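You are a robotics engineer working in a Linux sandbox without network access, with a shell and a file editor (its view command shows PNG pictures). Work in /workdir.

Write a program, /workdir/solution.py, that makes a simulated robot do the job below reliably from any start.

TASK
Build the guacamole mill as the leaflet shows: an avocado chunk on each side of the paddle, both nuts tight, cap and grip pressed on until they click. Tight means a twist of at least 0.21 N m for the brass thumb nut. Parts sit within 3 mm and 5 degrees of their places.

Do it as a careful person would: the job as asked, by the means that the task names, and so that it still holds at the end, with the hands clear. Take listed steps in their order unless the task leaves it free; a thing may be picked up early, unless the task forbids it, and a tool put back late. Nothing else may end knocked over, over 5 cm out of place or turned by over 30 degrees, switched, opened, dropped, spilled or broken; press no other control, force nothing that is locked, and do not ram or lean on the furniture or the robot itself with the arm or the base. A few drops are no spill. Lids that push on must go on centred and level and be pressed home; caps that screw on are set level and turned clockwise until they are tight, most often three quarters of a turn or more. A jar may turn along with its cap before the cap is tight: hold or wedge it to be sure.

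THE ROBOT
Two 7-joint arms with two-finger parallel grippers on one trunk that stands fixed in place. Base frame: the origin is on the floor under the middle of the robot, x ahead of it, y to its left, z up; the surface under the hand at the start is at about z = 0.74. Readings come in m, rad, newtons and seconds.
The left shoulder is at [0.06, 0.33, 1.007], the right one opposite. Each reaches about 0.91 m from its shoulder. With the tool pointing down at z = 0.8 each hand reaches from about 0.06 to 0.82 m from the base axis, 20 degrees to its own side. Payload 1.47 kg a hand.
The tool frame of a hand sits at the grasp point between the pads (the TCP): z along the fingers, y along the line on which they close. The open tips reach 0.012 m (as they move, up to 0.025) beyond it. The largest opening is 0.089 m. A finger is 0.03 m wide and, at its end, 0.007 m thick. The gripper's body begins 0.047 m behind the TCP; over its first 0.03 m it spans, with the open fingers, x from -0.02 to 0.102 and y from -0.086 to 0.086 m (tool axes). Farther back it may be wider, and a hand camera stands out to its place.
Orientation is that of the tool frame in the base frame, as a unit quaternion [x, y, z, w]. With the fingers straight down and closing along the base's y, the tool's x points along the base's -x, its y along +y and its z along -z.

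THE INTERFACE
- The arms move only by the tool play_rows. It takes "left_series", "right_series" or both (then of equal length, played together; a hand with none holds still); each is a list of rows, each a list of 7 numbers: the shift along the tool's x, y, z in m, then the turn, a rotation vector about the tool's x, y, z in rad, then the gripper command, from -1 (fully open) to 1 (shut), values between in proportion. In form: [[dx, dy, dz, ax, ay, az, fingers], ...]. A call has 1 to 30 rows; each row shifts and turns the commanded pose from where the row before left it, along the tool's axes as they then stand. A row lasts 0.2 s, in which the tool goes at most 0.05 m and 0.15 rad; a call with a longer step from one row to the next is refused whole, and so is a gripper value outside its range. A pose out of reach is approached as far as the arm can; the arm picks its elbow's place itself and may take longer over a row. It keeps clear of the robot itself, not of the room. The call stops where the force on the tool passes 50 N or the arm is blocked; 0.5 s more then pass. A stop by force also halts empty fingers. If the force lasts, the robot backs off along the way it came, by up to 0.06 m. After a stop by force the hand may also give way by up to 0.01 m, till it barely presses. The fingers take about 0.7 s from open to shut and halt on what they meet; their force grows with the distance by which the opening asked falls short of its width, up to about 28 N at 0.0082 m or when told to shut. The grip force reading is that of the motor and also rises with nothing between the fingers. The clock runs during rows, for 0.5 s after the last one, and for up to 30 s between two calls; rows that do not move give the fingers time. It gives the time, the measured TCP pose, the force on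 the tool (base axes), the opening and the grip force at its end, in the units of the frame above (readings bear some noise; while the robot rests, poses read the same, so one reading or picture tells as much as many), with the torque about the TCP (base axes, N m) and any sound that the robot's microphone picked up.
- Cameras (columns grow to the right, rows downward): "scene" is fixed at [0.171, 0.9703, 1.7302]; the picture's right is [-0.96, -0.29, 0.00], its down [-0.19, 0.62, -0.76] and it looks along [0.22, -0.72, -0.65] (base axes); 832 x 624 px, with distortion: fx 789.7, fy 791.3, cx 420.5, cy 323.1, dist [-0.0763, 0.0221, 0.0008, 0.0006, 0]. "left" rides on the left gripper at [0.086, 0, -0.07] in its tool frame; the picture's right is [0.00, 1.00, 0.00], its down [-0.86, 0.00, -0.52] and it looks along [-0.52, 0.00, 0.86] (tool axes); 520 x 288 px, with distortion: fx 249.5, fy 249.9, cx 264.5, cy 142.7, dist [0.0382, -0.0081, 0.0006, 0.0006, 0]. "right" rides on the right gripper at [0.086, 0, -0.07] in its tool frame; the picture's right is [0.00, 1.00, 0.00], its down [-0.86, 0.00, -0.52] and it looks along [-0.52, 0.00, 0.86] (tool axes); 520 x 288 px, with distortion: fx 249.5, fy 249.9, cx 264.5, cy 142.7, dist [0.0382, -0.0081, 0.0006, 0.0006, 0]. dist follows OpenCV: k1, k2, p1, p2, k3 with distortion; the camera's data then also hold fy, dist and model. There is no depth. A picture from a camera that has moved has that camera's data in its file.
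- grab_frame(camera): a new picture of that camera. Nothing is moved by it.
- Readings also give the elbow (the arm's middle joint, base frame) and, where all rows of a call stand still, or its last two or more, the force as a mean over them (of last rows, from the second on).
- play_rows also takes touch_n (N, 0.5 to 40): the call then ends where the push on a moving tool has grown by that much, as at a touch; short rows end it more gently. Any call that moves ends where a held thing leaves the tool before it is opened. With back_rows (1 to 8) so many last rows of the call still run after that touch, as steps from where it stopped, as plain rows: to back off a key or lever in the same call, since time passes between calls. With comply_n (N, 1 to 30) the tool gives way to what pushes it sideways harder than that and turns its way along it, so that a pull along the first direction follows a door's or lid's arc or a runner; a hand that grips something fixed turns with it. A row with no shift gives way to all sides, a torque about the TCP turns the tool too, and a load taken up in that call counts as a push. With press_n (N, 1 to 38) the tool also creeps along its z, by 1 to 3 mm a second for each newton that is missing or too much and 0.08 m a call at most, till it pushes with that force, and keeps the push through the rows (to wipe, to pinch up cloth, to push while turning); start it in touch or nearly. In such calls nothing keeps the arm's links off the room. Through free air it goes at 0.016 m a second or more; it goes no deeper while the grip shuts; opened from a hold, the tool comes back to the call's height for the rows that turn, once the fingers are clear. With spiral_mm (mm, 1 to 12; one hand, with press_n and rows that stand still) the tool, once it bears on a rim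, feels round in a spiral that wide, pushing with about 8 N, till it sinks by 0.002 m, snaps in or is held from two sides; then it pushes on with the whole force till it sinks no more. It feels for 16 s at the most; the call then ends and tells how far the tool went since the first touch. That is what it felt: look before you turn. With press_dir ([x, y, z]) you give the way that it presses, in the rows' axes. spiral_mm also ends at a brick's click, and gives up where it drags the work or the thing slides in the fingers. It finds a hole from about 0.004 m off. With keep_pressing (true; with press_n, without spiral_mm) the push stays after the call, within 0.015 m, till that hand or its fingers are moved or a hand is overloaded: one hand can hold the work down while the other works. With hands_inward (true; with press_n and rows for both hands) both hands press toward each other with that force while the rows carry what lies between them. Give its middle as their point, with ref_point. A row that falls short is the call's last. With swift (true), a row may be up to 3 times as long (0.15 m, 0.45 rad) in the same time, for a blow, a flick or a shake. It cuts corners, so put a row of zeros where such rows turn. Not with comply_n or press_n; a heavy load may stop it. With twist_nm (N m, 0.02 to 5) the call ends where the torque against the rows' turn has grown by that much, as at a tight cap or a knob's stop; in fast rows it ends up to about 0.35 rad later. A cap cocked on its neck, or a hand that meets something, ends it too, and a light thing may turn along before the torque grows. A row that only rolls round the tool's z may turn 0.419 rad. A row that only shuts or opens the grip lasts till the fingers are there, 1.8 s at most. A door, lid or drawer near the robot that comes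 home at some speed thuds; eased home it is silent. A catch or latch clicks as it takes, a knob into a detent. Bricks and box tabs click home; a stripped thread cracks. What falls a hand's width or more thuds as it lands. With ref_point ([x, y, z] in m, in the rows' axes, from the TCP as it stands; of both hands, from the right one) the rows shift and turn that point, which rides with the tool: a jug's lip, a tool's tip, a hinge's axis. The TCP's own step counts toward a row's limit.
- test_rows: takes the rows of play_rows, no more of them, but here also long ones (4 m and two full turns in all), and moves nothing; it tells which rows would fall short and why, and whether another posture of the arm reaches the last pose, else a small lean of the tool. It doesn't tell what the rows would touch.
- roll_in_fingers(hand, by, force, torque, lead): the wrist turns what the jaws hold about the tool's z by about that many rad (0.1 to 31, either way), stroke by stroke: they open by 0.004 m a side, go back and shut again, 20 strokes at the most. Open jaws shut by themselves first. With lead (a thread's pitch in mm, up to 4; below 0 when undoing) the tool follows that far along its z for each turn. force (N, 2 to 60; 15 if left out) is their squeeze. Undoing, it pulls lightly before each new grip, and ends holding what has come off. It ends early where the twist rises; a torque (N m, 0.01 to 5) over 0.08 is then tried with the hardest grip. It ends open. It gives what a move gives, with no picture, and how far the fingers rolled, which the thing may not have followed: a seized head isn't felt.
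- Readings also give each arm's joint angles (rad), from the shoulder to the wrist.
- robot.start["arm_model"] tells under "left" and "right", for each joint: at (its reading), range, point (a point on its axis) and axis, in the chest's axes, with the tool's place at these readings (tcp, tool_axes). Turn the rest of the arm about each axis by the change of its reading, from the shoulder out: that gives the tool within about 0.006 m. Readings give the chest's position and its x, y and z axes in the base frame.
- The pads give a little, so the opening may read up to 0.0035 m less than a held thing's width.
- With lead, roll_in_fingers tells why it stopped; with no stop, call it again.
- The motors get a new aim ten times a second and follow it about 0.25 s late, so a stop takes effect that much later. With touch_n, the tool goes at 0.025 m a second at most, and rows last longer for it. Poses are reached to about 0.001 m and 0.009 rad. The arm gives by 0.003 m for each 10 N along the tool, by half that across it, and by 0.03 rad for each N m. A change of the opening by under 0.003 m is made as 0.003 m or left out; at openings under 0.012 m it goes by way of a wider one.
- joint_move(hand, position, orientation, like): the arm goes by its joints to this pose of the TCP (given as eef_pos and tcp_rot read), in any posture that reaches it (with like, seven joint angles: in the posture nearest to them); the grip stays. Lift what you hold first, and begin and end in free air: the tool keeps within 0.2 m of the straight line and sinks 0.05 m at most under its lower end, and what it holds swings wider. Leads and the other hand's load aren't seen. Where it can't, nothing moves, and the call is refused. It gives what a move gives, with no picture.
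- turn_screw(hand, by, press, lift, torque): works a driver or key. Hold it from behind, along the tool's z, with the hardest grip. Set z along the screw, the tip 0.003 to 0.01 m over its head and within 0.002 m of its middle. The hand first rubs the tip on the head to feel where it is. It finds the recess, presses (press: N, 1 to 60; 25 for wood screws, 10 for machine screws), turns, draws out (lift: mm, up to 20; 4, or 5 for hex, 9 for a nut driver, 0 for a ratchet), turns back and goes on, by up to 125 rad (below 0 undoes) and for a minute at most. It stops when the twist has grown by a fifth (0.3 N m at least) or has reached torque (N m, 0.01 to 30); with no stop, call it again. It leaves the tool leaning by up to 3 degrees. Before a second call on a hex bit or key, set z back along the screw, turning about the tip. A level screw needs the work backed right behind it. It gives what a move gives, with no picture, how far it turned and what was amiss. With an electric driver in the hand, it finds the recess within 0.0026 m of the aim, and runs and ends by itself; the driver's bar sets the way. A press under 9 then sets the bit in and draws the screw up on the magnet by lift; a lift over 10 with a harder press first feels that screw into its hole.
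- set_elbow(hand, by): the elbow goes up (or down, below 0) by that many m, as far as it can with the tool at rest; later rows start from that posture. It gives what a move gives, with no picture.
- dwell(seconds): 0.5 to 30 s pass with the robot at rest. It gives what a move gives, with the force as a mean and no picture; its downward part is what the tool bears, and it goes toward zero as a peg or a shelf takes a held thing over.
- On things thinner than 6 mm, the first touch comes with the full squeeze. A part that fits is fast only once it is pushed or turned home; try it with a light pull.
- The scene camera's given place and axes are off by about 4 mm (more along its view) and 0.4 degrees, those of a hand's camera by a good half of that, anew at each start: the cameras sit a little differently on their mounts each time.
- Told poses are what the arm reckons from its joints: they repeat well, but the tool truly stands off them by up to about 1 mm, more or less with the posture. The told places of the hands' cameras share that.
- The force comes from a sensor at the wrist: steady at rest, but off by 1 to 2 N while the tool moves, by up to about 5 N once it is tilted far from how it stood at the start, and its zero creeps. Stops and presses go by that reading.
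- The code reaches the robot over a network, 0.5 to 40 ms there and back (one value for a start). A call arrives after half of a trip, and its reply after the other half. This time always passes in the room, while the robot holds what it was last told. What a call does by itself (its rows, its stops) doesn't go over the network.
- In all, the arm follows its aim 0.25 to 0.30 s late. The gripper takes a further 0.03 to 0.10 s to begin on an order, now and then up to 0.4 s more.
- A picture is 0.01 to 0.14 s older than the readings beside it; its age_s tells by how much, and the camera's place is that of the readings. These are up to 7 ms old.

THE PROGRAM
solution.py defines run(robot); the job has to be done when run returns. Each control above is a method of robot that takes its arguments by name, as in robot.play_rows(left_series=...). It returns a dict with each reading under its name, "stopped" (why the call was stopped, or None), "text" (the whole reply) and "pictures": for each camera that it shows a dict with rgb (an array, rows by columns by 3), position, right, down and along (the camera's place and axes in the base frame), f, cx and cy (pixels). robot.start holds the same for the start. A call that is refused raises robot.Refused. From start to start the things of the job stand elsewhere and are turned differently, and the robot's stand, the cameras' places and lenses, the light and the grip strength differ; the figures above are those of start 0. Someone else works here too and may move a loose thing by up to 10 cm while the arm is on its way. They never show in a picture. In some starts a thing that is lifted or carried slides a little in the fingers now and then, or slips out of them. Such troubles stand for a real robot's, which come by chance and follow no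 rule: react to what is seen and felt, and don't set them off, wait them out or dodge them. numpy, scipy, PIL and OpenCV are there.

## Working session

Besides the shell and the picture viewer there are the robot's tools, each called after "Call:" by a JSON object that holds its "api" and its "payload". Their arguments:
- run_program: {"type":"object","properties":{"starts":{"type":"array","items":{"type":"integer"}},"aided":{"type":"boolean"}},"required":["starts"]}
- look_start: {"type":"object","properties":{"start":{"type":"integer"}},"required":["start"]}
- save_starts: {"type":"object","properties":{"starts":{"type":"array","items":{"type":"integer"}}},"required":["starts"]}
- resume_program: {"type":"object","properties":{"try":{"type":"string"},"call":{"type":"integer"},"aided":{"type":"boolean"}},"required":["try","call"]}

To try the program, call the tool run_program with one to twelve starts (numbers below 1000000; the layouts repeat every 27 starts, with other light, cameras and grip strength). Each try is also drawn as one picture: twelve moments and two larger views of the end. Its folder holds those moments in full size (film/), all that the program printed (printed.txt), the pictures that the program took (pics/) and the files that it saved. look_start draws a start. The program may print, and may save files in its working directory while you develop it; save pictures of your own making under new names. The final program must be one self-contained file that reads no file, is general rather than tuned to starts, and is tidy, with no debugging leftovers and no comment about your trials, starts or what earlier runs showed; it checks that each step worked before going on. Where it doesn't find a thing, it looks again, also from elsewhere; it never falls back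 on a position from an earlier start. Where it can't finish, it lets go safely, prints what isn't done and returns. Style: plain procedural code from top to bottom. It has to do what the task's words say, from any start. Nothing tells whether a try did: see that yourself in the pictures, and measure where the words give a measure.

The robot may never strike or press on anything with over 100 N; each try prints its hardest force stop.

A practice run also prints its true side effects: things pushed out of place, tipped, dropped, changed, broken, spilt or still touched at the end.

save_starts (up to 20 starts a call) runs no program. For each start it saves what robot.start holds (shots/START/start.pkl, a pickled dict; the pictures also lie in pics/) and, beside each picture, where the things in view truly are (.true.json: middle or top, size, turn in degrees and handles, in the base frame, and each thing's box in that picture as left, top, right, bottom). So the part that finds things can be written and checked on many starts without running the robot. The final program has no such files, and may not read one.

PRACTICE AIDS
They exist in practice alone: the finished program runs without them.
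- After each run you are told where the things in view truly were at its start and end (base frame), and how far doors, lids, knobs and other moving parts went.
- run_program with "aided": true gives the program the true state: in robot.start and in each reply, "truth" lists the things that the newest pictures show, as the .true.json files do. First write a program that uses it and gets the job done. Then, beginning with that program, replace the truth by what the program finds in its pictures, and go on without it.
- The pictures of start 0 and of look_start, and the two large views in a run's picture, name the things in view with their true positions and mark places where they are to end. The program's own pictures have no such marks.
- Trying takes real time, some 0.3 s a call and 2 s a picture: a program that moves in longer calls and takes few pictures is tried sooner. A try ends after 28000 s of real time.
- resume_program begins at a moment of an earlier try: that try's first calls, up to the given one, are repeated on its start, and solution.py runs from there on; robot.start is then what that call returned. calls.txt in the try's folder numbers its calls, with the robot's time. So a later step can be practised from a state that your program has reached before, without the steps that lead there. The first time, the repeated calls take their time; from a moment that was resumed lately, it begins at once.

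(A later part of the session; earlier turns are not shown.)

```bash
cd /workdir/dev; cat 60_routes.py 62_survey.py
```

```text
# ---------------------------------------------------------------- finding room for the hand

PARKED = {'right': frame([0.26, -0.35, 1.14], pointing_down(0)), 'left': frame([0.26, 0.56, 1.14], pointing_down(0.8))}
# The pegs and the paddle's socket on the board, and a fence before the things at the table's far left.
FIXTURES = np.vstack([*[lathe((4, 0), (4, 13), x=x, y=y) for x in (-5, 55) for y in (-330, -390)],
                      lathe((11, 0), (11, 16), x=-85, y=-345), slab(500, 1, 0, 100, y=545, spacing=12)])
# How to look at a spot, in order of choice: the camera's dip in degrees, and how much farther off it stays.
STEEP = ((90, 0), (90, 0.04), (78, 0), (90, 0.08), (78, 0.06), (90, 0.13), (64, 0), (64, 0.08))
SLANTING = ((55, 0), (62, 0), (55, 0.04), (62, 0.05), (55, 0.09), (62, 0.1))
AHEAD = np.radians([0, -15, 15, -30, 30, -50, 50, -90, 90])
# The room round the mill into which someone may push it while a hand is on its way.
MILL_YARD = slab(300, 380, 0, 199, corner=75, spacing=20)
COLUMNS = [lathe((70, 700), (70, 1000), x=x / MM, y=y / MM)[::3] for x, y in SHOULDERS.values()]


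def hand_boxes(opening):
    """The hand as boxes (low corner, high corner) in the tool's axes; the first four are its pads."""
    half, tip = opening / 2 / MM, tip_reach(opening) / MM
    finger = np.array([[[-15, half, tip - 11], [15, half + 7.5, tip]], [[-16, half, tip - 45], [16, half + 13.5, tip - 11]],
                       [[-13, half, tip - 55], [13, half + 24, tip - 45]], [[-13, half, tip - 66], [13, half + 38, tip - 55]],
                       [[-8, half + 10, -85], [8, 52 + 0.76 * half, tip - 63]]])
    fingers = np.stack([finger, np.sort(finger * [1, -1, 1], axis=1)], 1).reshape(-1, 2, 3)
    return MM * np.concatenate([fingers, [
        [[-24, -53, -70], [24, 53, -47]], [[-31, -53, -110], [31, 53, -70]], [[-40, -55, -230], [40, 55, -110]],
        [[-58, -18, -120], [-30, 18, -77]], [[73, -14, -100], [111, 14, -63]],
        [[55, -7, -112], [80, 7, -85]], [[30, -7, -130], [55, 7, -100]]]])


def box_corners(boxes):
    return np.stack([boxes[:, pick, [0, 1, 2]] for pick in np.ndindex(2, 2, 2)], 1).reshape(-1, 3)


def gap_to(points, pose, boxes):
    """The least distance from some points to boxes that ride on a pose, up to 5 cm."""
    local = apply(inverse(pose), points).astype(np.float32)
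    local = local[((local > boxes[:, 0].min(0) - 0.05) & (local < boxes[:, 1].max(0) + 0.05)).all(1)]
    gaps = [np.maximum(np.maximum(low - local, local - high), 0) for low, high in boxes.astype(np.float32)]
    return np.sqrt(min((gap * gap).sum(1).min(initial=0.0025) for gap in gaps))


def to_wall(points):
    return apply(inverse(STATE['bench']), points)[..., 1] - WALL


def headroom(poses, boxes):
    """For each pose, the least distance of boxes that ride on it from the bench, and from the wall less a margin."""
    points = box_corners(boxes) @ poses[:, :3, :3].transpose(0, 2, 1) + poses[:, None, :3, 3]
    return np.minimum(points[..., 2] - ground(points), to_wall(points) - 0.008).min(1)


def bulk_of(part):
    """The points of a part that the hand keeps clear of; a spacer on its side may be rolled away a little."""
    points = body_of(part)
    if 'spacer' in part['kind'] and lean_of(part['pose']) > 80:
        aside = unit(np.cross(part['pose'][:3, 2], Z))
        points -= 0.3 * np.outer((points - middle_of(part)) @ aside, aside)
    return points


def obstacles(*but):
    """Points on all that stands on the bench, but for some parts."""
    rim = slab(*(BOARD_HIGH - BOARD_LOW) / MM, 0, 0)[::2] + [*(BOARD_LOW + BOARD_HIGH) / 2, 0]
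    rim = rim[np.isclose(rim[:, :2], BOARD_LOW).any(1) | np.isclose(rim[:, :2], BOARD_HIGH).any(1)]
    points = np.vstack([apply(STATE['bench'], np.vstack([FIXTURES, rim])), *STATE['battens'], *COLUMNS,
                        *[bulk_of(part) for part in STATE['parts'] if not any(part is other for other in but)]])
    return points[np.unique(np.round(points / 0.003) @ [1e6, 1e3, 1], return_index=True)[1]]


def other_hand(hand):
    return HANDS[hand == 'right']


def arm_balls(hand, angles):
    """For rows of joint angles: the middles of the balls that stand for elbow, forearm and wrist."""
    joints = arm_frames(hand, angles)[1]
    return np.stack([joints[:, 3], (joints[:, 3] + joints[:, 4]) / 2, joints[:, 4], joints[:, 6]], 1)


@functools.cache
def parked_arm(hand):
    return cKDTree([*arm_balls(hand, postures(hand, [PARKED[hand]])[0])[0], PARKED[hand][:3, 3] + Z * 0.06])


def arm_gaps(hand, angles, points):
    """For rows of joint angles: the least distance of forearm and wrist from some points, the wall and the other arm."""
    balls, radii = arm_balls(hand, angles), np.array([0.1, 0.095, 0.095, 0.06])
    gaps = [cKDTree(points).query(balls, distance_upper_bound=0.16)[0], to_wall(balls),
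            parked_arm(other_hand(hand)).query(balls)[0] - 0.115]
    return (np.min(gaps, 0) - radii).min(1)


def judge(hand, poses, openings, points, rise, least=None):
    """What each tool pose costs, coming down on it from above: infinite if it is out of reach or has no room."""
    least = least or STATE['least gap']
    poses, costs, shapes = np.array(poses), np.full(len(poses), np.inf), [hand_boxes(opening) for opening in openings]
    roomy = np.min([headroom(poses, boxes) for boxes in shapes], 0) > least
    if not roomy.any():
        return costs
    angles, good = postures(hand, poses)
    above, good_above = postures(hand, [shifted(pose, Z * rise) for pose in poses], angles)
    good &= good_above & (np.abs(above - angles).max(1) < 0.5 + 3 * rise) & (arm_gaps(hand, angles, points) > 0.005)
    for index in np.flatnonzero(good & roomy):
        gap, height = min(0.05, to_wall(apply(poses[index], box_corners(shapes[0]))).min() / 2 - 0.007), 0.0
        while gap > least and height < rise + 0.004:
            here = gap_to(points, shifted(poses[index], Z * height), shapes[0])
            gap, height = min(gap, here + height / 20 * (here > least)), height + max(here, 0.004)
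        if gap > least:
            wrist, stretched = np.abs(angles[index, 4:]), above[index, 3] < 0.72
            costs[index] = 4 * np.exp(-gap / 0.005) + 0.3 * wrist[0] + 0.1 * wrist[2] ** 2 + 2 * (wrist[2] > 2.85) + 3 * stretched
    return costs


def route_is_clear(hand, stations, points, margin):
    """Whether the hand and its load stay clear while the joints go evenly from each posture to the next."""
    path = np.vstack([np.linspace(a, b, int(np.abs(b - a).max() / (0.012 + 2 * margin)) + 2)
                      for a, b in zip(stations, stations[1:])])
    poses = arm_frames(hand, path)[0]
    shapes = [(np.eye(4), hand_boxes(float(reading(hand, 'width'))))]
    if STATE['held']:
        body = KINDS[STATE['held']['part']['kind']]['body']
        strips = np.array_split(body[body[:, 1].argsort()], 8)
        shapes.append((STATE['held']['pose'], np.array([[strip.min(0), strip.max(0)] for strip in strips])))
    return (all(headroom(poses @ place, boxes).min() > margin for place, boxes in shapes)
            and all(gap_to(points, pose @ place, boxes) > margin for pose in poses[np.argsort(poses[:, 2, 3])] for place, boxes in shapes)
            and arm_gaps(hand, path, points).min() > -0.01)


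def stations_over(hand, pose, angles, points, margin):
    """The clear poses at and straight over a pose that the arm reaches from its posture there, each with its posture."""
    poses = [shifted(pose, Z * rise) for rise in np.arange(11) * 0.025]
    above, good = postures(hand, poses, angles)
    above[0], good[0] = angles, True
    return [station for station, within in zip(zip(poses, above), np.cumprod(good))
            if within and route_is_clear(hand, [station[1]] * 2, points, margin)]


def find_route(hand, goal, points, margin, detour):
    """The lowest clear route from straight over the tool to straight over a pose, as poses with postures, or None."""
    start, ways = STATE['aim'][hand], [[]]
    if detour:
        passes = [frame([x, y * (1 if hand == 'left' else -1), 1.14], pose[:3, :3])
                  for pose in (goal, start) for x, y in ((0.5, 0.15), (0.4, 0.3))]
        passes = [shifted(pose, unit([*(SHOULDERS[hand] - pose[:2, 3]), 0]) * inward + Z * up)
                  for pose in (goal, start) for inward, up in ((0.06, 0.06), (0.12, 0.1))] + passes
        ways += [[(pose, angles)] for pose, angles, good in zip(passes, *postures(hand, passes)) if good]
    ladders = [stations_over(hand, start, reading(hand, 'joint angles'), points, margin),
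               stations_over(hand, goal, postures(hand, [goal])[0][0], points, margin)]
    rungs = {tuple(sum(pose[2, 3] < height for pose, _ in ladder[:-1]) for ladder in ladders)
             for height in np.arange(0.75, 1.3, 0.025)} if all(ladders) else ()
    routes = [[ladders[0][up], *way, ladders[1][down]] for way in ways for up, down in sorted(rungs)]
    return next((route for route in routes if route_is_clear(hand, [angles for _, angles in route], points, margin)), None)


def travel(hand, goal):
    """Takes the tool to a pose: straight up, across by the joints, straight down; near the mill, from high up and slowly."""
    other = other_hand(hand)
    if np.linalg.norm(STATE['aim'][other][:3, 3] - PARKED[other][:3, 3]) > 0.01 and goal is not PARKED[hand]:
        travel(other, PARKED[other])
    points, yard = obstacles(*[STATE['held']['part']] if STATE['held'] else []), apply(placed('base')[0]['pose'], MILL_YARD)
    near_mill = not route_is_clear(hand, postures(hand, [goal] * 2)[0], yard, 0.03)
    route = near_mill and find_route(hand, goal, np.vstack([points, yard]), 0.014, False)
    for margin, detour in ((0.02, False), (0.01, False), (0.02, True), (0.007, True), (0.003, True), (0.0005, True)):
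        route = route or find_route(hand, goal, points, margin, detour)
    if not route:
        raise Setback(f'no clear route for the {hand} hand')
    if route[0][0][2, 3] > STATE['aim'][hand][2, 3]:
        go(hand, route[0][0], stride=0.03)
    for pose, angles in route[1:]:
        swing_to(hand, pose, angles)
    if route[-1][0][2, 3] > goal[2, 3]:
        go(hand, goal, **{'stride': 0.005, 'touch_n': 8} if near_mill else {'stride': 0.03})


def hands_for(spot):
    """The hands that may work at a spot, the handier one first."""
    return ('left', 'right') if spot[1] > STATE['bench'][1, 3] + 0.12 else ('right', 'left')[:1 + (spot[1] > -0.2)]


def view_of(spot, distance, headings=None, hand=None, vantages=STEEP):
    """Takes a picture of a spot from the handiest place, with the camera toward one of some headings, the first if it can."""
    points, choices = obstacles(), np.arange(12) * np.pi / 6 if headings is None else headings
    for hand in [hand] if hand else hands_for(spot):
        for dip, further in vantages:
            axes = [pointing_down(angle, np.radians(dip - 90) + CAMERA_DIP) for angle in choices]
            poses = [frame(spot - tool @ apply(CAMERA_MOUNT, Z * (distance + further)), tool) for tool in axes]
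            costs = judge(hand, poses, [float(reading(hand, 'width'))], points, 0.02, least=0.022)
            costs += 0 if headings is None else 2 * np.abs(wrap(headings - headings[0], np.pi))
            if np.isfinite(costs.min()):
                travel(hand, poses[costs.argmin()])
                return look(hand)
    raise Setback('there is no place to look from')


# ---------------------------------------------------------------- looking over the bench

# Places for the camera over the bench, in the axes of the mill's base: hand, x, y and heading.
LOOKOUTS = (('right', -0.13, -0.05, 1.57), ('right', -0.02, -0.2, 1.57), ('right', -0.13, -0.3, -1.57),
            ('right', 0.03, -0.36, -1.57), ('left', -0.13, 0.36, 1.57), ('left', -0.07, 0.2, -1.57))


def overhead(place, heading):
    """The tool's pose with its camera at a place and looking straight down."""
    axes = pointing_down(heading, CAMERA_DIP)
    return frame(place - axes @ CAMERA_MOUNT[:3, 3], axes)


def find_base():
    """Raises the hands, finds the mill's base and returns the pictures taken."""
    pictures = STATE['robot'].start['pictures']
    views = [make_view(hand, pictures[hand], FULL_OPENING, STATE['mount'][hand]) for hand in HANDS]
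    for hand in HANDS:
        if STATE['aim'][hand][2, 3] < 1.07:
            lift(hand, 1.08 - STATE['aim'][hand][2, 3], stride=0.025)
    swing_to('left', PARKED['left'], postures('left', [PARKED['left']])[0][0])
    for place in ([0.5, -0.08, 1.22], [0.45, -0.25, 1.22], [0.45, 0.08, 1.22]):
        goal = overhead(place, np.pi / 2)
        swing_to('right', goal, postures('right', [goal])[0][0])
        views.append(look('right'))
        for part in sort_out(sightings('base', views) + sightings('deck', views), []):
            if part['kind'] == 'base' and part['score'] > 0.5:
                part.update(pose=part['pose'] @ frame(axes=turn(Z * np.pi * (part['pose'][0, 0] < 0))), placed=True)
                STATE['parts'], STATE['bench'] = [part], part['pose']
                return views[2:]
    raise Setback('the base of the mill is not to be seen')


def find_leaflet(views):
    """Finds the leaflet behind the mill, so that the hands keep clear of it."""
    def pose_of(x, y, heading):
        return STATE['bench'] @ frame([x, y, TABLE_TOP - BOARD_TOP], turn(Z * heading))

    best = np.array([0.17, 0.0, 0.0])
    for scale in (4, 2, 2, 1):
        for step in np.diag([0.007, 0.012, 0.03]) * scale:
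            best = max((best + k * step for k in range(-2, 3)), key=lambda at: cover('leaflet', pose_of(*at), views))
    pose = fit('leaflet', pose_of(*best), views, (8, 8, 0.1), (0.1, 0.1, 3))[0]
    STATE['parts'].append({'kind': 'leaflet', 'pose': pose, 'score': 1.0, 'placed': True})


def loose(kind=None):
    held = STATE['held'] and STATE['held']['part']
    return [part for part in STATE['parts'] if not part['placed'] and part is not held and kind in (None, part['kind'])]


def placed(kind):
    return [part for part in STATE['parts'] if part['placed'] and part['kind'] == kind]


def forget(part):
    STATE['parts'] = [other for other in STATE['parts'] if other is not part]


def is_missing(kind):
    return len(placed(kind)) + sum(part['score'] > SURE for part in loose(kind)) < KINDS[kind]['count']


def take_in(found):
    """Keeps the best set of the loose parts and some new sightings."""
    parts = loose()
    others = [part for part in STATE['parts'] if not any(part is one for one in parts)]
    STATE['parts'] = others + sort_out(parts + found, others)


def notice(views, afresh=None):
    """Brings the loose parts up to date with new pictures; looks anew for those in doubt, and for one kind."""
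    for view in views:
        view.pop('clear', None)
    for part in loose():
        points = body_of(part)[::5]
        seen = [view for view in views if sample(clear_pixels(view), project(view, points)[None]).mean() > 0.6
                and unit(view['eye'][:3, 3] - points[0])[2] > 0.5]
        if seen:
            pose, part['score'] = settle(part['kind'], part['pose'], seen, 3, (5, 3, 2))
            part['pose'] = pose if part['score'] > SURE else part['pose']
    take_in([part for kind in KINDS if is_missing(kind) or kind == afresh for part in sightings(kind, views)])


def survey(shift=(0, 0)):
    """Takes pictures of the whole bench from above."""
    views = []
    for hand, x, y, heading in LOOKOUTS:
        goal = overhead(apply(STATE['bench'], [x + shift[0], y + shift[1], 0.39]), heading)
        if postures(hand, [goal])[1][0]:
            travel(hand, goal)
            set_opening(hand, FULL_OPENING)
            views.append(look(hand))
    return views


def search_round(kind, spot):
    """Looks for a kind of part round a spot, from above and from two sides, however it lies and on whatever."""
    views = [view_of(spot, 0.27)] + [view_of(spot, 0.27, AHEAD + side, vantages=SLANTING) for side in (-1.6, 1.6)]
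    notice(views, afresh=kind)
    if is_missing(kind):
        take_in(askew_sightings(kind, views, spot, 0.2))
    log('search round', kind, [(round(p['score'], 2), middle_of(p), round(lean_of(p['pose'])), p.get('askew')) for p in loose(kind)])


def search(kind, shift=(0, 0)):
    """Looks over the whole bench for a kind of part; for one that stays missing, also in any pose and on the mill."""
    views = survey(shift)
    notice(views, afresh=kind)
    if is_missing(kind):
        take_in(askew_sightings(kind, views))
    if is_missing(kind):
        search_round(kind, apply((placed('deck') or placed('base'))[0]['pose'], Z * 0.02))
    log('search', kind, [(round(p['score'], 2), middle_of(p), round(lean_of(p['pose'])), p.get('askew')) for p in loose(kind)])


def take_stock():
    """Finds the base, the leaflet and the parts, and with their help the true mounts of the cameras."""
    views = find_base() + survey()
    find_leaflet(views)
    notice(views)
    marks = [part for part in STATE['parts']
             if part['score'] > 0.6 and lean_of(part['pose']) < 2 and part['kind'] not in ('leaflet', 'crank')]
    for hand in HANDS:
        own = [view for view in views if view['hand'] == hand]
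        STATE['mount'][hand] = calibrate(own, marks) if own else STATE['mount'][hand]
    for part in loose() + placed('base'):
        part['pose'] = settle(part['kind'], part['pose'], views, 2, (3, 2))[0]
        length, spots = BATTENS.get(part['kind'], (0, ()))
        on_board = shifted(part['pose'], Z * (BOARD_TOP - part['pose'][2, 3]))
        STATE['battens'] += [apply(on_board, slab(length, 12, 0, 9, y=y, spacing=3)) for y in spots]
```

```bash
cd /workdir/dev; cat 40_parts.py 64_grips.py
```

```text
# ---------------------------------------------------------------- the parts

TABLE_TOP, BOARD_TOP = 0.74, 0.752
ROD_Y, ROD_TOP = 0.092, 0.199
# Some flat parts lie on two battens each: their length and their places along the part (mm).
BATTENS = {'deck': (120, (-71, 71)), 'bridge': (40, (-50, 50)), 'crank': (36, (-66, 3))}
# The bench round the mill, in the axes of its base: the board's corners, the table's near edge and the wall.
BOARD_LOW, BOARD_HIGH = np.array([-0.225, -0.43]), np.array([0.105, 0.43])
TABLE_EDGE, WALL = -0.254, -0.575
WORK_AREA = ((0.12, -0.76), (0.92, 0.6))


def corners(points):
    flat = np.ptp(points[:, 2]) == 0
    return points[ConvexHull(points[:, :2] if flat else points).vertices]


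def edge(colour, points, inward=False, within=None):
    """An outline to be seen in pictures: a colour ends at a convex piece, or inward at a hole, within a rim."""
    return {'colour': colour, 'points': corners(points), 'inward': inward, 'within': within}


def describe(colour, solids, edges=None, body=None, holes=(), turns=24, flips=False, rests=(), count=1):
    """A kind of part, with its origin under its middle and its z up as it sits in the mill.

    Its main colour shows on some convex solids, less some holes. It looks the same in so many turns about z.
    Rests are the leans in degrees and the levels at which it may be found, besides upright on board or table."""
    body = np.vstack(solids) if body is None else np.vstack(body)
    return {'colour': colour, 'solids': [corners(solid) for solid in solids], 'body': body, 'turns': turns,
            'edges': edges or [edge(colour, solid) for solid in solids], 'holes': holes, 'flips': flips,
            'rests': (*rests, (0, BOARD_TOP), (0, TABLE_TOP)), 'count': count, 'height': body[:, 2].max(),
            'middle': (np.vstack(solids).min(0) + np.vstack(solids).max(0)) / 2}


def top_face(points):
    return points[points[:, 2] == points[:, 2].max()]


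def spacer(colour, length):
    tube = lathe((10, 0), (10, length))
    return describe(colour, [tube], [edge(colour, tube), *[edge('dark', lathe((4.6, z))) for z in (0, length)]],
                    flips=True, rests=LYING, count=2)


LYING, UPTURNED = [(90, BOARD_TOP), (90, TABLE_TOP)], [(180, BOARD_TOP), (180, TABLE_TOP)]
TIPPED, ON_BATTENS = [(11, TABLE_TOP)], [(0, BOARD_TOP + 9 * MM)]
BASE, RODS = slab(150, 230, 0, 22, corner=3, spacing=9), [lathe((4, 22), (4, 199), y=y) for y in (-92, 92)]
LEAFLET = apply(frame(axes=turn(Y * 0.63)), slab(2, 420, 0, 325, spacing=12))
BOWL = lathe((30, 0), (30, 4), (37, 7), (48, 14), (55, 22), (60, 35), (62.5, 56))
DECK, DECK_HOLE = slab(144, 224, 0, 12, corner=12), lathe((55, 0), (55, 12))
HOPPER, HOPPER_RIM = lathe((53.5, 0), (53.5, 18), (61, 18), (61, 21), (55, 21), (64, 66)), lathe((61.5, 66))
SIEVE, SIEVE_HUB = lathe((50, 0), (50, 3), (0.1, 3)), lathe((11, 3), (11, 19))
BLADES = [slab(3, 94, 0.5, 27.5), lathe((11, 16), (11, 28))]
SHAFT = [lathe((5, 28), (5, 106)), lathe((4, 106), (4, 118)), lathe((2.4, 118), (2.4, 128))]
CHUNK = MM * np.array([[share * np.cos(a) - 14.5, y, share * np.sin(a)] for y in np.linspace(-21, 21, 8)
                       for share in (0, 15, 29 * np.sqrt(1 - ((y - 7) / 50) ** 2)) for a in np.linspace(0, 1.57, 9)])
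BRIDGE = slab(30, 220, 0, 14, corner=8, spacing=3)
CRANK, CRANK_PIN = slab(24, 88, 0, 12, corner=8, y=-31, spacing=3), lathe((4, 12), (4, 32), y=-62)
KEYHOLE, PIN_TOP = top_face(slab(6.2, 8.2, 0, 12)), lathe((2, 32), y=-62)
NUT_HEAD, NUT_COLLAR = lathe((14.7, 5), (14.7, 14)), lathe((8, 0), (8, 5))
KINDS = {
    'base': describe('red', [BASE], [edge('red', slab(150, 230, 1.5, 20, 3)), edge('brass', lathe((40, 24.4))),
                                     *[edge('steel', rod) for rod in RODS]], [BASE, *RODS], turns=2),
    'leaflet': describe('paper', [LEAFLET], turns=1),
    'bowl': describe('blue', [BOWL], body=[BOWL, BOWL * [0.95, 0.95, 1]], rests=TIPPED),
    'deck': describe('red', [DECK], [edge('lit red', slab(144, 224, 10.4, 10.4, 12)), edge('lit red', top_face(DECK_HOLE), True),
                                     *[edge('lit red', lathe((4.7, 12), y=y), True) for y in (-92, 92)]],
                     [DECK[np.hypot(DECK[:, 0], DECK[:, 1]) > 55 * MM], DECK_HOLE], [DECK_HOLE],
                     turns=2, rests=ON_BATTENS),
    'hopper': describe('tin', [lathe((65.5, 66))],
                       [edge('tin', lathe((64, 66))), edge('tin', HOPPER_RIM, True),
                        edge('tin', lathe((51, 3)), within=HOPPER_RIM), edge('tin', lathe((45, 3)), True, HOPPER_RIM)],
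                       [HOPPER, lathe((45, 3), (51, 3), (51, 18), (61.5, 66))], [lathe((60, 66))], rests=TIPPED),
    'sieve': describe('grey', [SIEVE], [edge('grey', SIEVE), edge('brass', SIEVE_HUB), edge('dark', lathe((4.6, 19)))],
                      [SIEVE, SIEVE_HUB], rests=TIPPED),
    'paddle': describe('green', BLADES, [*[edge('green', p) for p in BLADES], *[edge('steel', p) for p in SHAFT]],
                       BLADES + SHAFT, turns=2),
    'bridge': describe('red', [BRIDGE], [edge('lit red', slab(30, 220, 12.4, 12.4, 8)), edge('lit red', lathe((5.5, 14)), True),
                                         *[edge('lit red', lathe((4.7, 14), y=y), True) for y in (-92, 92)]],
                       turns=2, rests=ON_BATTENS),
    'crank': describe('black', [CRANK], [edge('black', CRANK), edge('lit black', top_face(CRANK)),
                                         edge('dark', KEYHOLE), edge('light', CRANK_PIN)],
                      [CRANK, CRANK_PIN], turns=1, rests=ON_BATTENS),
    'long spacer': spacer('black', 75),
    'short spacer': spacer('green', 60),
    'chunk': describe('avocado', [CHUNK], [edge('yellow', CHUNK)], turns=1, count=2),
    'nut': describe('brass', [NUT_HEAD, NUT_COLLAR],
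                    [edge('brass', NUT_HEAD), edge('brass', NUT_COLLAR), *[edge('dark', lathe((4.6, z))) for z in (0, 14)]],
                    rests=[*LYING, *UPTURNED, (30, TABLE_TOP), (55, TABLE_TOP)], count=2),
    'grip': describe('green', [lathe((9, 0), (11.7, 6), (13, 20), (13, 29), (8, 35))], rests=LYING),
    'cap': describe('brass', [lathe((9, 0), (9, 14), (6, 18))], rests=LYING),
    # Not parts, but the spots by which paddle and crank are measured where they have to meet.
    'shaft': describe('light', [lathe((4.8, 106))], count=0),
    'keyhole': describe('dark', [KEYHOLE], count=0),
}


def off_board(points):
    """How far some points lie beyond the board's edge; before the mill is found, all count as on the board."""
    if 'bench' not in STATE:
        return np.full(np.shape(points)[:-1], -1.0)
    local = apply(inverse(STATE['bench']), points)[..., :2]
    return np.maximum(BOARD_LOW - local, local - BOARD_HIGH).max(-1)


def ground(points):
    """Height of the board or the table under some points."""
    return np.where(off_board(points) < 0, BOARD_TOP, TABLE_TOP)


def size_of(kind):
    return np.ptp(KINDS[kind]['body'], axis=0).max()


def middle_of(part):
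    return apply(part['pose'], KINDS[part['kind']]['middle'])


def body_of(part):
    return apply(part['pose'], KINDS[part['kind']]['body'])



# ---------------------------------------------------------------- choosing a grip

def pinch(point, width, bite, pitch=0, aside=0, spin=0, roll=0, cost=0.0):
    """A way to hold a part: the pads close on a point of it, so far within their tips and aside (mm, degrees)."""
    axes = turn(Z * np.radians(spin)) @ turn(X * np.radians(roll)) @ pointing_down(0, np.radians(pitch))
    place = np.multiply(point, MM) - axes @ [aside * MM, 0, tip_reach(width * MM) - bite * MM]
    return {'pose': frame(place, axes), 'width': width * MM, 'cost': cost}


def from_above(point, width, depth, pitches=(0, -15, 15), spins=(0,), roll=0):
    """Pinches from above, in which the pads reach so deep under a point at the top of the part."""
    return [pinch(np.subtract(point, Z * (depth - 15 * abs(np.sin(np.radians(pitch))))), width, 0, pitch, 0, spin, roll,
                  cost=abs(pitch) / 10) for pitch in pitches for spin in spins]


def across(height, width, depth, pitches, cost=0):
    """Pinches for a turned part that lies on its side, in which a corner of the pads reaches so deep past its axis."""
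    return [pinch((np.sign(pitch) * depth, 0, height), width, 0, pitch, 15 * np.sign(pitch * (90 - abs(pitch))),
                  cost=cost + abs(abs(pitch) - 45) / 25 + 7 / depth) for pitch in pitches]


def tube_grips(length, width):
    return (from_above((0, 0, length), width, 20) + across(length - 16, width, 7.5, (-45, 45, -60, 60, -30, 30, -75, 75))
            + across(8, width, 6, (-70, 70), cost=3))


GRIPS = {
    'long spacer': tube_grips(75, 20),
    'short spacer': tube_grips(60, 20),
    'bowl': [grip for side in (-1, 1) for grip in from_above((0, side * 58, 56), 6, 15, roll=-15 * side)],
    'deck': from_above((63.5, 0, 12), 17, 16, spins=(-90, 90))
    + [{**grip, 'cost': 4} for grip in from_above((63.5, 0, 12), 17, 10, (0,), (-90, 90))],
    'hopper': [grip for side in (-1, 1) for grip in from_above((0, side * 59, 66), 5, 17, roll=-12 * side)],
    'sieve': from_above((0, 0, 19), 22, 13),
    'paddle': from_above((0, 0, 106), 10, 30, (0,), range(0, 180, 15)) + from_above((0, 0, 106), 10, 25, (-15, 15), (0, 90))
    + [grip for height in (76, 92) for grip in across(height, 10, 8.4 - height / 20, (45, 55, 37), cost=6)],
    'chunk': [pinch((x, 0, 19), 42, 4.5, pitch * side, 0, 90 + 90 * side)
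              for x, pitch in ((-7, 13), (-7, 11), (-3, 8), (-5, 7), (-3, 6), (0, 4)) for side in (1, -1)],
    'bridge': from_above((0, 0, 14), 30, 11, spins=(90,)),
    'nut': from_above((0, 0, 14), 29, 11, (0,)),
    'crank': from_above((0, -24, 12), 24, 9.5, spins=(-90, 90)),
    'cap': from_above((0, 0, 18), 18, 14),
    'grip': from_above((0, 0, 35), 26, 20) + across(22, 26, 9.5, (-45, 45, -60, 60, -30, 30)),
}
# Further grips that serve only to set a part down where it is easier to take.
ROUGH_GRIPS = {
    'long spacer': [grip for height in (37, 60) for depth in (7.5, 3) for grip in across(height, 20, depth, (-90, 90))],
    'short spacer': [grip for depth in (7.5, 3) for grip in across(30, 20, depth, (-90, 90))],
    'bridge': [grip for y in (-55, 55) for grip in from_above((0, y, 14), 30, 11, (0,), (-90, 90))]
    + [pinch((0, y, z), 30, 0, pitch, 0, 90, cost=4) for y, z, pitch in ((-90, 6, 50), (-97, 3, 36), (-100, 2, 30))],
    'chunk': from_above((-5, 0, 29), 42, 20, (0, -15, 15, -30, 30), (0, 180)),
    'nut': [pinch((0, 0, 9.5), 29, bite, pitch, aside, cost=4 / bite + abs(aside) / 10 + abs(pitch) / 60)
            for bite in (2.5, 5) for pitch in (0, 20, -20, 40, -40, 60, -60, 90, -90) for aside in (-9, 0, 9)]
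    + [pinch((0, 0, 12), 29, 0, pitch, 15 * np.sign(pitch), cost=4) for pitch in (120, -120, 130, -130)],
    'cap': across(15, 18, 6.5, (-45, 45, -38, 38)) + across(13, 18, 6.5, (-30, 30)) + across(8, 18, 6.5, (-90, 90)),
    'grip': across(22, 26, 9.5, (-90, 90)),
}


def symmetries(kind, flips=False):
    """The turns that leave a kind of part looking the same."""
    traits = KINDS[kind]
    turns = [frame(axes=turn(Z * 2 * np.pi * k / traits['turns'])) for k in range(traits['turns'])]
    over = frame(Z * traits['height'], turn(X * np.pi))
    return turns + [over @ one for one in turns if flips and traits['flips']]


def release_opening(width):
    """How far the fingers open to let go of a part; a wide part leaves little room."""
    return width + (0.008 if width < 0.04 else 0.004)


def best_seat(hand, kind, grip, seats, points, limit=np.inf):
    """For a part held in a grip: the cost, the part's pose and the tool's pose at the handiest of some seats."""
    best, pads = (limit, None, None), hand_boxes(grip['width'])[:4]
    for seat in sorted(seats, key=lambda seat: seat['cost']):
        if seat['cost'] < best[0]:
            poses = [seat['pose'] @ one @ grip['pose'] for one in symmetries(kind)]
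            costs = judge(hand, poses, [release_opening(grip['width']), grip['width']], points, seat['rise']) + seat['cost']
            costs[[cost < best[0] and gap_to(points, pose, pads) < 0.5 * MM for pose, cost in zip(poses, costs)]] = np.inf
            if costs.min() < best[0]:
                best = (costs.min(), seat, poses[costs.argmin()])
    return best


def plan_pick(part, grips, seats, *without):
    """The handiest way to take a part to one of some seats, if some other parts were not there, or None."""
    kind, plans = part['kind'], []
    points, others = obstacles(*without), obstacles(part, *without)
    stands = [part['pose'] @ one for one in symmetries(kind, flips=True)]
    for rank, hand in enumerate(hands_for(middle_of(part))):
        rank += STATE['failed'][kind, hand] ** 2 / 2
        for grip in sorted(grips, key=lambda grip: grip['cost']):
            least = min([plan['cost'] for plan in plans], default=np.inf) - grip['cost'] - rank
            at_seat = None
            options = [stand for stand in stands if (stand @ grip['pose'])[2, 2] < -0.45]
            for spare in (0.022, 0.012, 0.006) if options and least > 0 else ():
                costs = judge(hand, [stand @ grip['pose'] for stand in options],
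                              [grip['width'] + spare, grip['width']], points, HOVER)
                costs += [2 * ((stand @ grip['pose'])[2, 0] < -0.4) for stand in options]
                if costs.min() < least:
                    at_seat = best_seat(hand, kind, grip, seats, others, least)[0] if at_seat is None else at_seat
                    cost = costs.min() + at_seat
                    if cost < least:
                        least = cost
                        plans.append({'cost': cost + grip['cost'] + rank, 'kind': kind, 'hand': hand, 'grip': grip, 'seats': seats,
                                      'stand': options[costs.argmin()], 'opening': grip['width'] + spare})
    return min(plans, key=lambda plan: plan['cost'], default=None)
```

```bash
cd /workdir/dev; cat 66_seats.py 75_job.py
```

```text
# ---------------------------------------------------------------- the places in the mill

RODS_AT = [(0, -92), (0, 92)]
# For each kind, in the leaflet's order: the part that shows where it goes, its spots on that part, its height there,
# and the heights above its place at which it may catch on the way down, each with the play that it has (all in mm).
PLACES = {
    'long spacer': ('base', RODS_AT, 22, {177: 0.8}),
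    'bowl': ('base', [(0, 0)], 22, {5: 1.2}),
    'deck': ('base', [(0, 0)], 97, {102: 0.8}),
    'hopper': ('deck', [(0, 0)], -6, {18: 1.2}),
    'sieve': ('hopper', [(0, 0)], 3.5, {15: 1.2}),
    'paddle': ('sieve', [(0, 0)], 3.5, {16: 0.8}),
    'chunk': ('paddle', [(28, 0), (-28, 0)], 0, {}),
    'short spacer': ('deck', RODS_AT, 12, {90: 0.8}),
    'bridge': ('paddle', [(0, 0)], 71, {57: 2, 47: 1.2, 35.5: 0.7, 31: 0.8}),
    'nut': ('bridge', RODS_AT, 14, {16: 0.8}),
    'crank': ('paddle', [(0, 0)], 106, {22: 0.9, 12: 0.7}),
    'cap': ('crank', [(0, 0)], 12, {10: 0.8}),
    'grip': ('crank', [(0, -62)], 12, {20: 0.8}),
}
ON_RODS = ('long spacer', 'deck', 'short spacer', 'bridge')
# For parts that fit only when rightly turned: how far from their middle a turn takes up their play.
LEVERS = {'deck': ROD_Y, 'bridge': ROD_Y, 'crank': 0.016}
PECKS = 45
# From how far over their places some parts may be let go, where the hand has no room lower down (mm).
DROPS = {'long spacer': (0, 20, 40, 60), 'short spacer': (0, 20, 40, 60), 'chunk': (2, 5, 9, 16, 20, 25, 30)}
# The heights over their places under which parts have found their way in, to be let go, turned or pressed (mm).
LOW_ENOUGH = {'bowl': 2.2, 'nut': 11, 'cap': 4, 'grip': 6}
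THREAD, TIGHT = 1.25 * MM, 0.3
# The crank hangs a little on the shaft's key, and turns on it by so much to either side (rad).
CRANK_SAG, CRANK_PLAY = 0.06, 0.05
SOFT_SQUEEZES = MM * np.array([2, 2.6, 3.2])
HOVER, SQUEEZE_OPENING = 0.06, 0.058
# The room that the mill takes up as it grows.
MILL = np.vstack([slab(150, 230, 0, 109, spacing=12), lathe((64, 109), (64, 157)), slab(30, 220, 109, 199, spacing=12)])


def places(kind):
    """The poses of a kind of part in the finished mill."""
    guide, spots, z, _ = PLACES[kind]
    pose = placed(guide)[0]['pose']
    pointer = placed({'chunk': 'paddle', 'crank': 'paddle', 'nut': 'bridge'}.get(kind, 'deck')) or placed('base')
    level = turn(Z * wrap(heading_of(pointer[0]['pose']), np.pi))
    axes = pose[:3, :3] if guide == 'crank' else level
    if kind == 'chunk':
        pose = shifted(pose, (placed('deck')[0]['pose'] - pose)[:3, 3] * [0.5, 0.5, 0])
    return [frame(pose[:3, 3] + axes @ [x * MM, y * MM, z * MM], axes if kind == 'grip' else level @ turn(Z * np.pi * (x < 0)))
            for x, y in spots]


def free_seats(kind, but=None):
    """Where a part may be let go: at a place that no other has taken, or, where it can slide home, some way above it."""
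    seats = []
    for index, pose in enumerate(places(kind)):
        if not any(part['place'] == index and part is not but for part in placed(kind)):
            for short in np.multiply(DROPS.get(kind, [0]), MM):
                catches = {height * MM - short: room * MM for height, room in PLACES[kind][3].items()}
                rise = max([0.016 if kind == 'nut' else 0.04 - short, *catches]) + 0.018
                seats.append({'place': index, 'pose': shifted(pose, Z * short), 'short': short, 'catches': catches,
                              'rise': rise, 'cost': short * (5 if catches else 300)})
    return seats


def serving_hands():
    """The hands that reach over the middle of the mill."""
    over = frame(apply(placed('base')[0]['pose'], Z * 0.26), pointing_down(0))
    return [hand for hand in HANDS if postures(hand, [over])[1][0]] or HANDS


def pick_cost(hand, kind, pose, points):
    """What it would cost to take a part with a pose in a grip that brings it to its place, or stands a nut or the cap up."""
    lying = lean_of(pose) > 45
    standing_up = {'nut': across(9.5, 29, 3, (45, -45)), 'cap': ROUGH_GRIPS['cap'][:2]}
    grips = standing_up[kind] if lying and kind in standing_up else GRIPS[kind][:6]
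    turns = symmetries(kind, flips=True)[::2 if KINDS[kind]['turns'] > 2 and not lying else 1]
    tools = [pose @ one @ grip['pose'] for grip in grips for one in turns]
    tools, width = [tool for tool in tools if tool[2, 2] < -0.45], GRIPS[kind][0]['width']
    return judge(hand, tools, [width + 0.012, width], points, HOVER).min() if tools else np.inf


def spare_seats(part):
    """Free spots on the bench where a part may be set down, upright or else on its side, and be taken again with ease."""
    kind, found = part['kind'], []
    others = np.vstack([obstacles(part), apply(placed('base')[0]['pose'], MILL)])
    taken = cKDTree(np.vstack([others[others[:, 2] > BOARD_TOP + 2 * MM], body_of(part)])[:, :2])
    spots = apply(STATE['bench'], np.stack(np.meshgrid(np.arange(-0.21, 0.24, 0.01), np.arange(-0.5, 0.51, 0.01), [0]), -1))
    spots = spots.reshape(-1, 3)
    hands = serving_hands()
    reach = np.min([np.linalg.norm(spots[:, :2] - SHOULDERS[hand], axis=1) for hand in hands], 0)
    spots = spots[(reach > 0.26) & (reach < 0.66) & (taken.query(spots[:, :2])[0] > 0.03)]
    for lean in (0,) if lean_of(part['pose']) < 70 else (90,) if lean_of(part['pose']) > 135 else (0, 90):
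        for heading in np.arange(4 if lean else max(1, 4 // KINDS[kind]['turns'])) * np.pi / 2:
            shape = resting(kind, np.zeros(3), heading, lean, 0)
            plan = np.unique(np.round(apply(shape, KINDS[kind]['body'])[:, :2] / 0.008), axis=0) * 0.008
            points = spots[:, None] + np.c_[plan, np.zeros(len(plan))]
            room, beyond = taken.query(points[..., :2], distance_upper_bound=0.1)[0].min(1), off_board(points)
            costs = np.linalg.norm(spots - middle_of(part), axis=1) + 6 * np.exp(-room / 0.03)
            to_edges = apply(inverse(STATE['bench']), points)[..., :2].min(1) - [TABLE_EDGE + 0.025, WALL + 0.06]
            costs[(room < 0.016) | (beyond.max(1) > -0.006) & (beyond.min(1) < 0.015) | (to_edges.min(1) < 0)] = np.inf
            for _ in range(6):
                spot, cost = spots[costs.argmin()], costs.min()
                costs[np.linalg.norm(spots - spot, axis=1) < 0.06] = np.inf
                pose = shifted(shape, [*spot[:2], ground(spot)])
                hand = min(hands, key=lambda hand: np.linalg.norm(spot[:2] - SHOULDERS[hand]))
                cost += pick_cost(hand, kind, pose, others) + lean / (8 if kind in ('nut', 'cap') else 30) if np.isfinite(cost) else 0
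                found += [(cost, pose)] if np.isfinite(cost) else []
    return [{'pose': shifted(pose, Z * short), 'short': short, 'catches': {}, 'rise': HOVER, 'cost': cost + 100 * short}
            for cost, pose in sorted(found, key=lambda pair: pair[0])[:16]
            for short in ((0, 0.005, 0.009, 0.012) if kind in ('nut', 'cap', 'bridge') else (0,))]


def plan_aside(part, *without):
    return plan_pick(part, GRIPS[part['kind']] + ROUGH_GRIPS.get(part['kind'], []), spare_seats(part), *without)


def first_to_move(part, plan_for):
    """The loose neighbour of a part without which there would be a plan for it, or None."""
    near = cKDTree(body_of(part))
    gaps = [(near.query(body_of(other))[0].min(), other) for other in loose() if other is not part]
    for gap, other in sorted(gaps, key=lambda pair: pair[0])[:3]:
        if gap < 0.07 and plan_for(other) and plan_aside(other):
            return other
    return None


def movable(part):
    """A part, if it can be set aside; else the neighbour that has to go before it, or None."""
    return part if plan_aside(part) else first_to_move(part, lambda other: plan_aside(part, other))


def in_the_way(part):
    """Which part to set aside, if there is no way to bring a part straight to its place: a neighbour or the part itself."""
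    seats = free_seats(part['kind'])
    return first_to_move(part, lambda other: plan_pick(part, GRIPS[part['kind']], seats, other)) or movable(part)


def under_deck():
    """A loose part to set aside, lest one should be out of reach under the deck's edge, or None."""
    deck = cKDTree(apply(places('deck')[0], DECK)[:, :2])
    under = [part for part in loose() if part['kind'] != 'deck' and deck.query(body_of(part)[:, :2])[0].min() < 0.042]
    return next(filter(None, map(movable, under)), None)


# ---------------------------------------------------------------- the steps

def put_in(kind, choice):
    """Brings a loose part of a kind to its place, or first makes that possible."""
    part, views = find(kind, choice)
    plan = plan_pick(part, GRIPS[kind], free_seats(kind))
    if plan is None:
        return set_aside(in_the_way(part) or part)
    log('plan', plan['hand'], round(plan['cost'], 2), plan['opening'], 'tool lean %.0f' % (180 - lean_of(plan['stand'] @ plan['grip']['pose'])))
    guide = PLACES[kind][0]
    if placed(guide)[0].get('seen by') != plan['hand']:
        inspect(plan['hand'], [guide])
    take(part, plan, views)
    install(carry_to(free_seats(kind)))


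def install(seat):
    STATE['heard'] = ''
    lower_into(seat)
    fasten(seat)
    let_go(seat)


def put_right(part):
    """Takes hold of a part in the mill again: a nut, the crank or the cap to work it there, another to set it down better."""
    kind = part['kind']
    seats = [seat for seat in free_seats(kind, part) if seat['place'] == part['place']]
    plan = plan_pick(part, GRIPS[kind], seats)
    part['mended'] = part.get('mended', 0) + 1
    if plan is None:
        raise Setback(f'there is no way to take hold of the {kind} again')
    if kind in ('nut', 'crank', 'cap'):
        seize(part, plan)
        STATE['heard'], STATE['held']['seat'] = '', seats[0]
        fasten(seats[0])
        let_go(seats[0])
    else:
        take(part, plan)
        install(carry_to(seats))


def is_astray(part):
    """Whether a part that nothing guides into its place sits too far off it."""
    place = places(part['kind'])[part['place']]
    turned = abs(wrap(heading_of(part['pose']) - heading_of(place), np.pi)) * (KINDS[part['kind']]['turns'] < 3)
    off = np.linalg.norm(part['pose'][:2, 3] - place[:2, 3])
    log('off', part['kind'], round(off, 4), round(np.degrees(turned), 1))
    most_off, most_turned = {'bowl': (2.8, 9), 'paddle': (9, 3), 'chunk': (4, 8), 'crank': (9, 2.5)}.get(part['kind'], (15, 90))
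    return off > most_off * MM or turned > np.radians(most_turned)


def lies_elsewhere(part):
    """Looks over the bench for a part that does not show in its place."""
    kind, count = part['kind'], len(loose(part['kind']))
    forget(part)
    search(kind)
    if sum(other['score'] > SURE for other in loose(kind)) > count:
        return True
    STATE['parts'] = [other for other in STATE['parts'] if other['placed'] or other['score'] > SURE] + [part]
    return False


def review(part):
    """Looks at a part that was let go in the mill, and does what it still needs."""
    kind = part['kind']
    inspect(part['hand'], [kind])
    if part['score'] < SEEN and not (part['felt'] or part.get('fast')):
        inspect(part['hand'], [kind], heading=np.pi / 2)
        if part['score'] < SEEN and lies_elsewhere(part):
            return
    if kind == 'grip' and not part.get('fast'):
        squeeze_grip(part)
    elif kind in ('nut', 'cap') and not part.get('fast') or is_astray(part) and part.get('mended', 0) < 2:
        put_right(part)
    else:
        part['home'] = True


def advance(kind, choice):
    """Does the next thing that the step for a kind of part needs."""
    waiting = [part for part in placed(kind) if not part['home']]
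    if waiting:
        review(waiting[0])
    elif kind == 'deck' and (part := under_deck()):
        set_aside(part)
    else:
        put_in(kind, choice)


def look_for_fallen(part, spot):
    """Finds a part again that left the fingers at a spot: under that spot, or else anywhere on the bench."""
    STATE.update(held=None, plan=None)
    forget(part)
    attempt(search_round, part['kind'], np.array([*spot[:2], BOARD_TOP + 0.04]))
    if is_missing(part['kind']):
        search(part['kind'])


def recover():
    """After a setback: returns what a hand still holds, gives up what it has lost, and doubts the mill's place."""
    held, plan = STATE['held'], STATE['plan']
    if plan:
        plan['grip']['cost'] += 1
        STATE['failed'][plan['kind'], plan['hand']] += 1
    for part in STATE['parts']:
        part.pop('seen by', None)
    if held and is_held():
        put_back()
    elif held:
        seat = held['seat']
        off = held_pose()[:3, 3] - seat['pose'][:3, 3]
        if 'place' in seat and np.linalg.norm(off[:2]) < 5 * MM and off[2] < max([0.012, *seat['catches']]):
            let_go(seat)
        else:
            look_for_fallen(held['part'], held_pose()[:3, 3])
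    STATE.update(held=None, plan=None)


def undone():
    """The kinds of parts that are not yet all home, in the leaflet's order."""
    if 'pop' in STATE['heard']:
        STATE['heard'] = ''
        for part in placed('cap'):
            part.update(fast=False, home=False)
    return [kind for kind in PLACES if sum(part['home'] for part in placed(kind)) < KINDS[kind]['count']]


def attempt(action, *arguments):
    """Does something; returns whether it went without a setback."""
    try:
        action(*arguments)
        return True
    except (Setback, ValueError, cv2.error) as setback:
        print(f'Setback: {setback}.')
        log('SETBACK', setback, '' if isinstance(setback, Setback) else _tb.format_exc())
        peek('right')
        peek('left')
        return False


def run(robot):
    get_ready(robot)
    tries, setbacks = collections.Counter(), collections.Counter()
    ready = attempt(take_stock)
    while ready and undone():
        kind = undone()[0]
        tries[kind] += 1
        STATE['least gap'] = (1.5 if tries[kind] < 8 else 0.6) * MM
        if tries[kind] > 20 or setbacks[kind] > 6:
            break
        log(checkpoint(kind))
        if STATE['held'] or not attempt(advance, kind, setbacks[kind]):
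            setbacks[kind] += 1
            attempt(recover)
    if STATE['held']:
        attempt(recover)
    for hand in HANDS if ready else ():
        attempt(travel, hand, PARKED[hand])
    print(f"Not done: {', '.join(undone())}." if undone() else 'The mill is built.')
```

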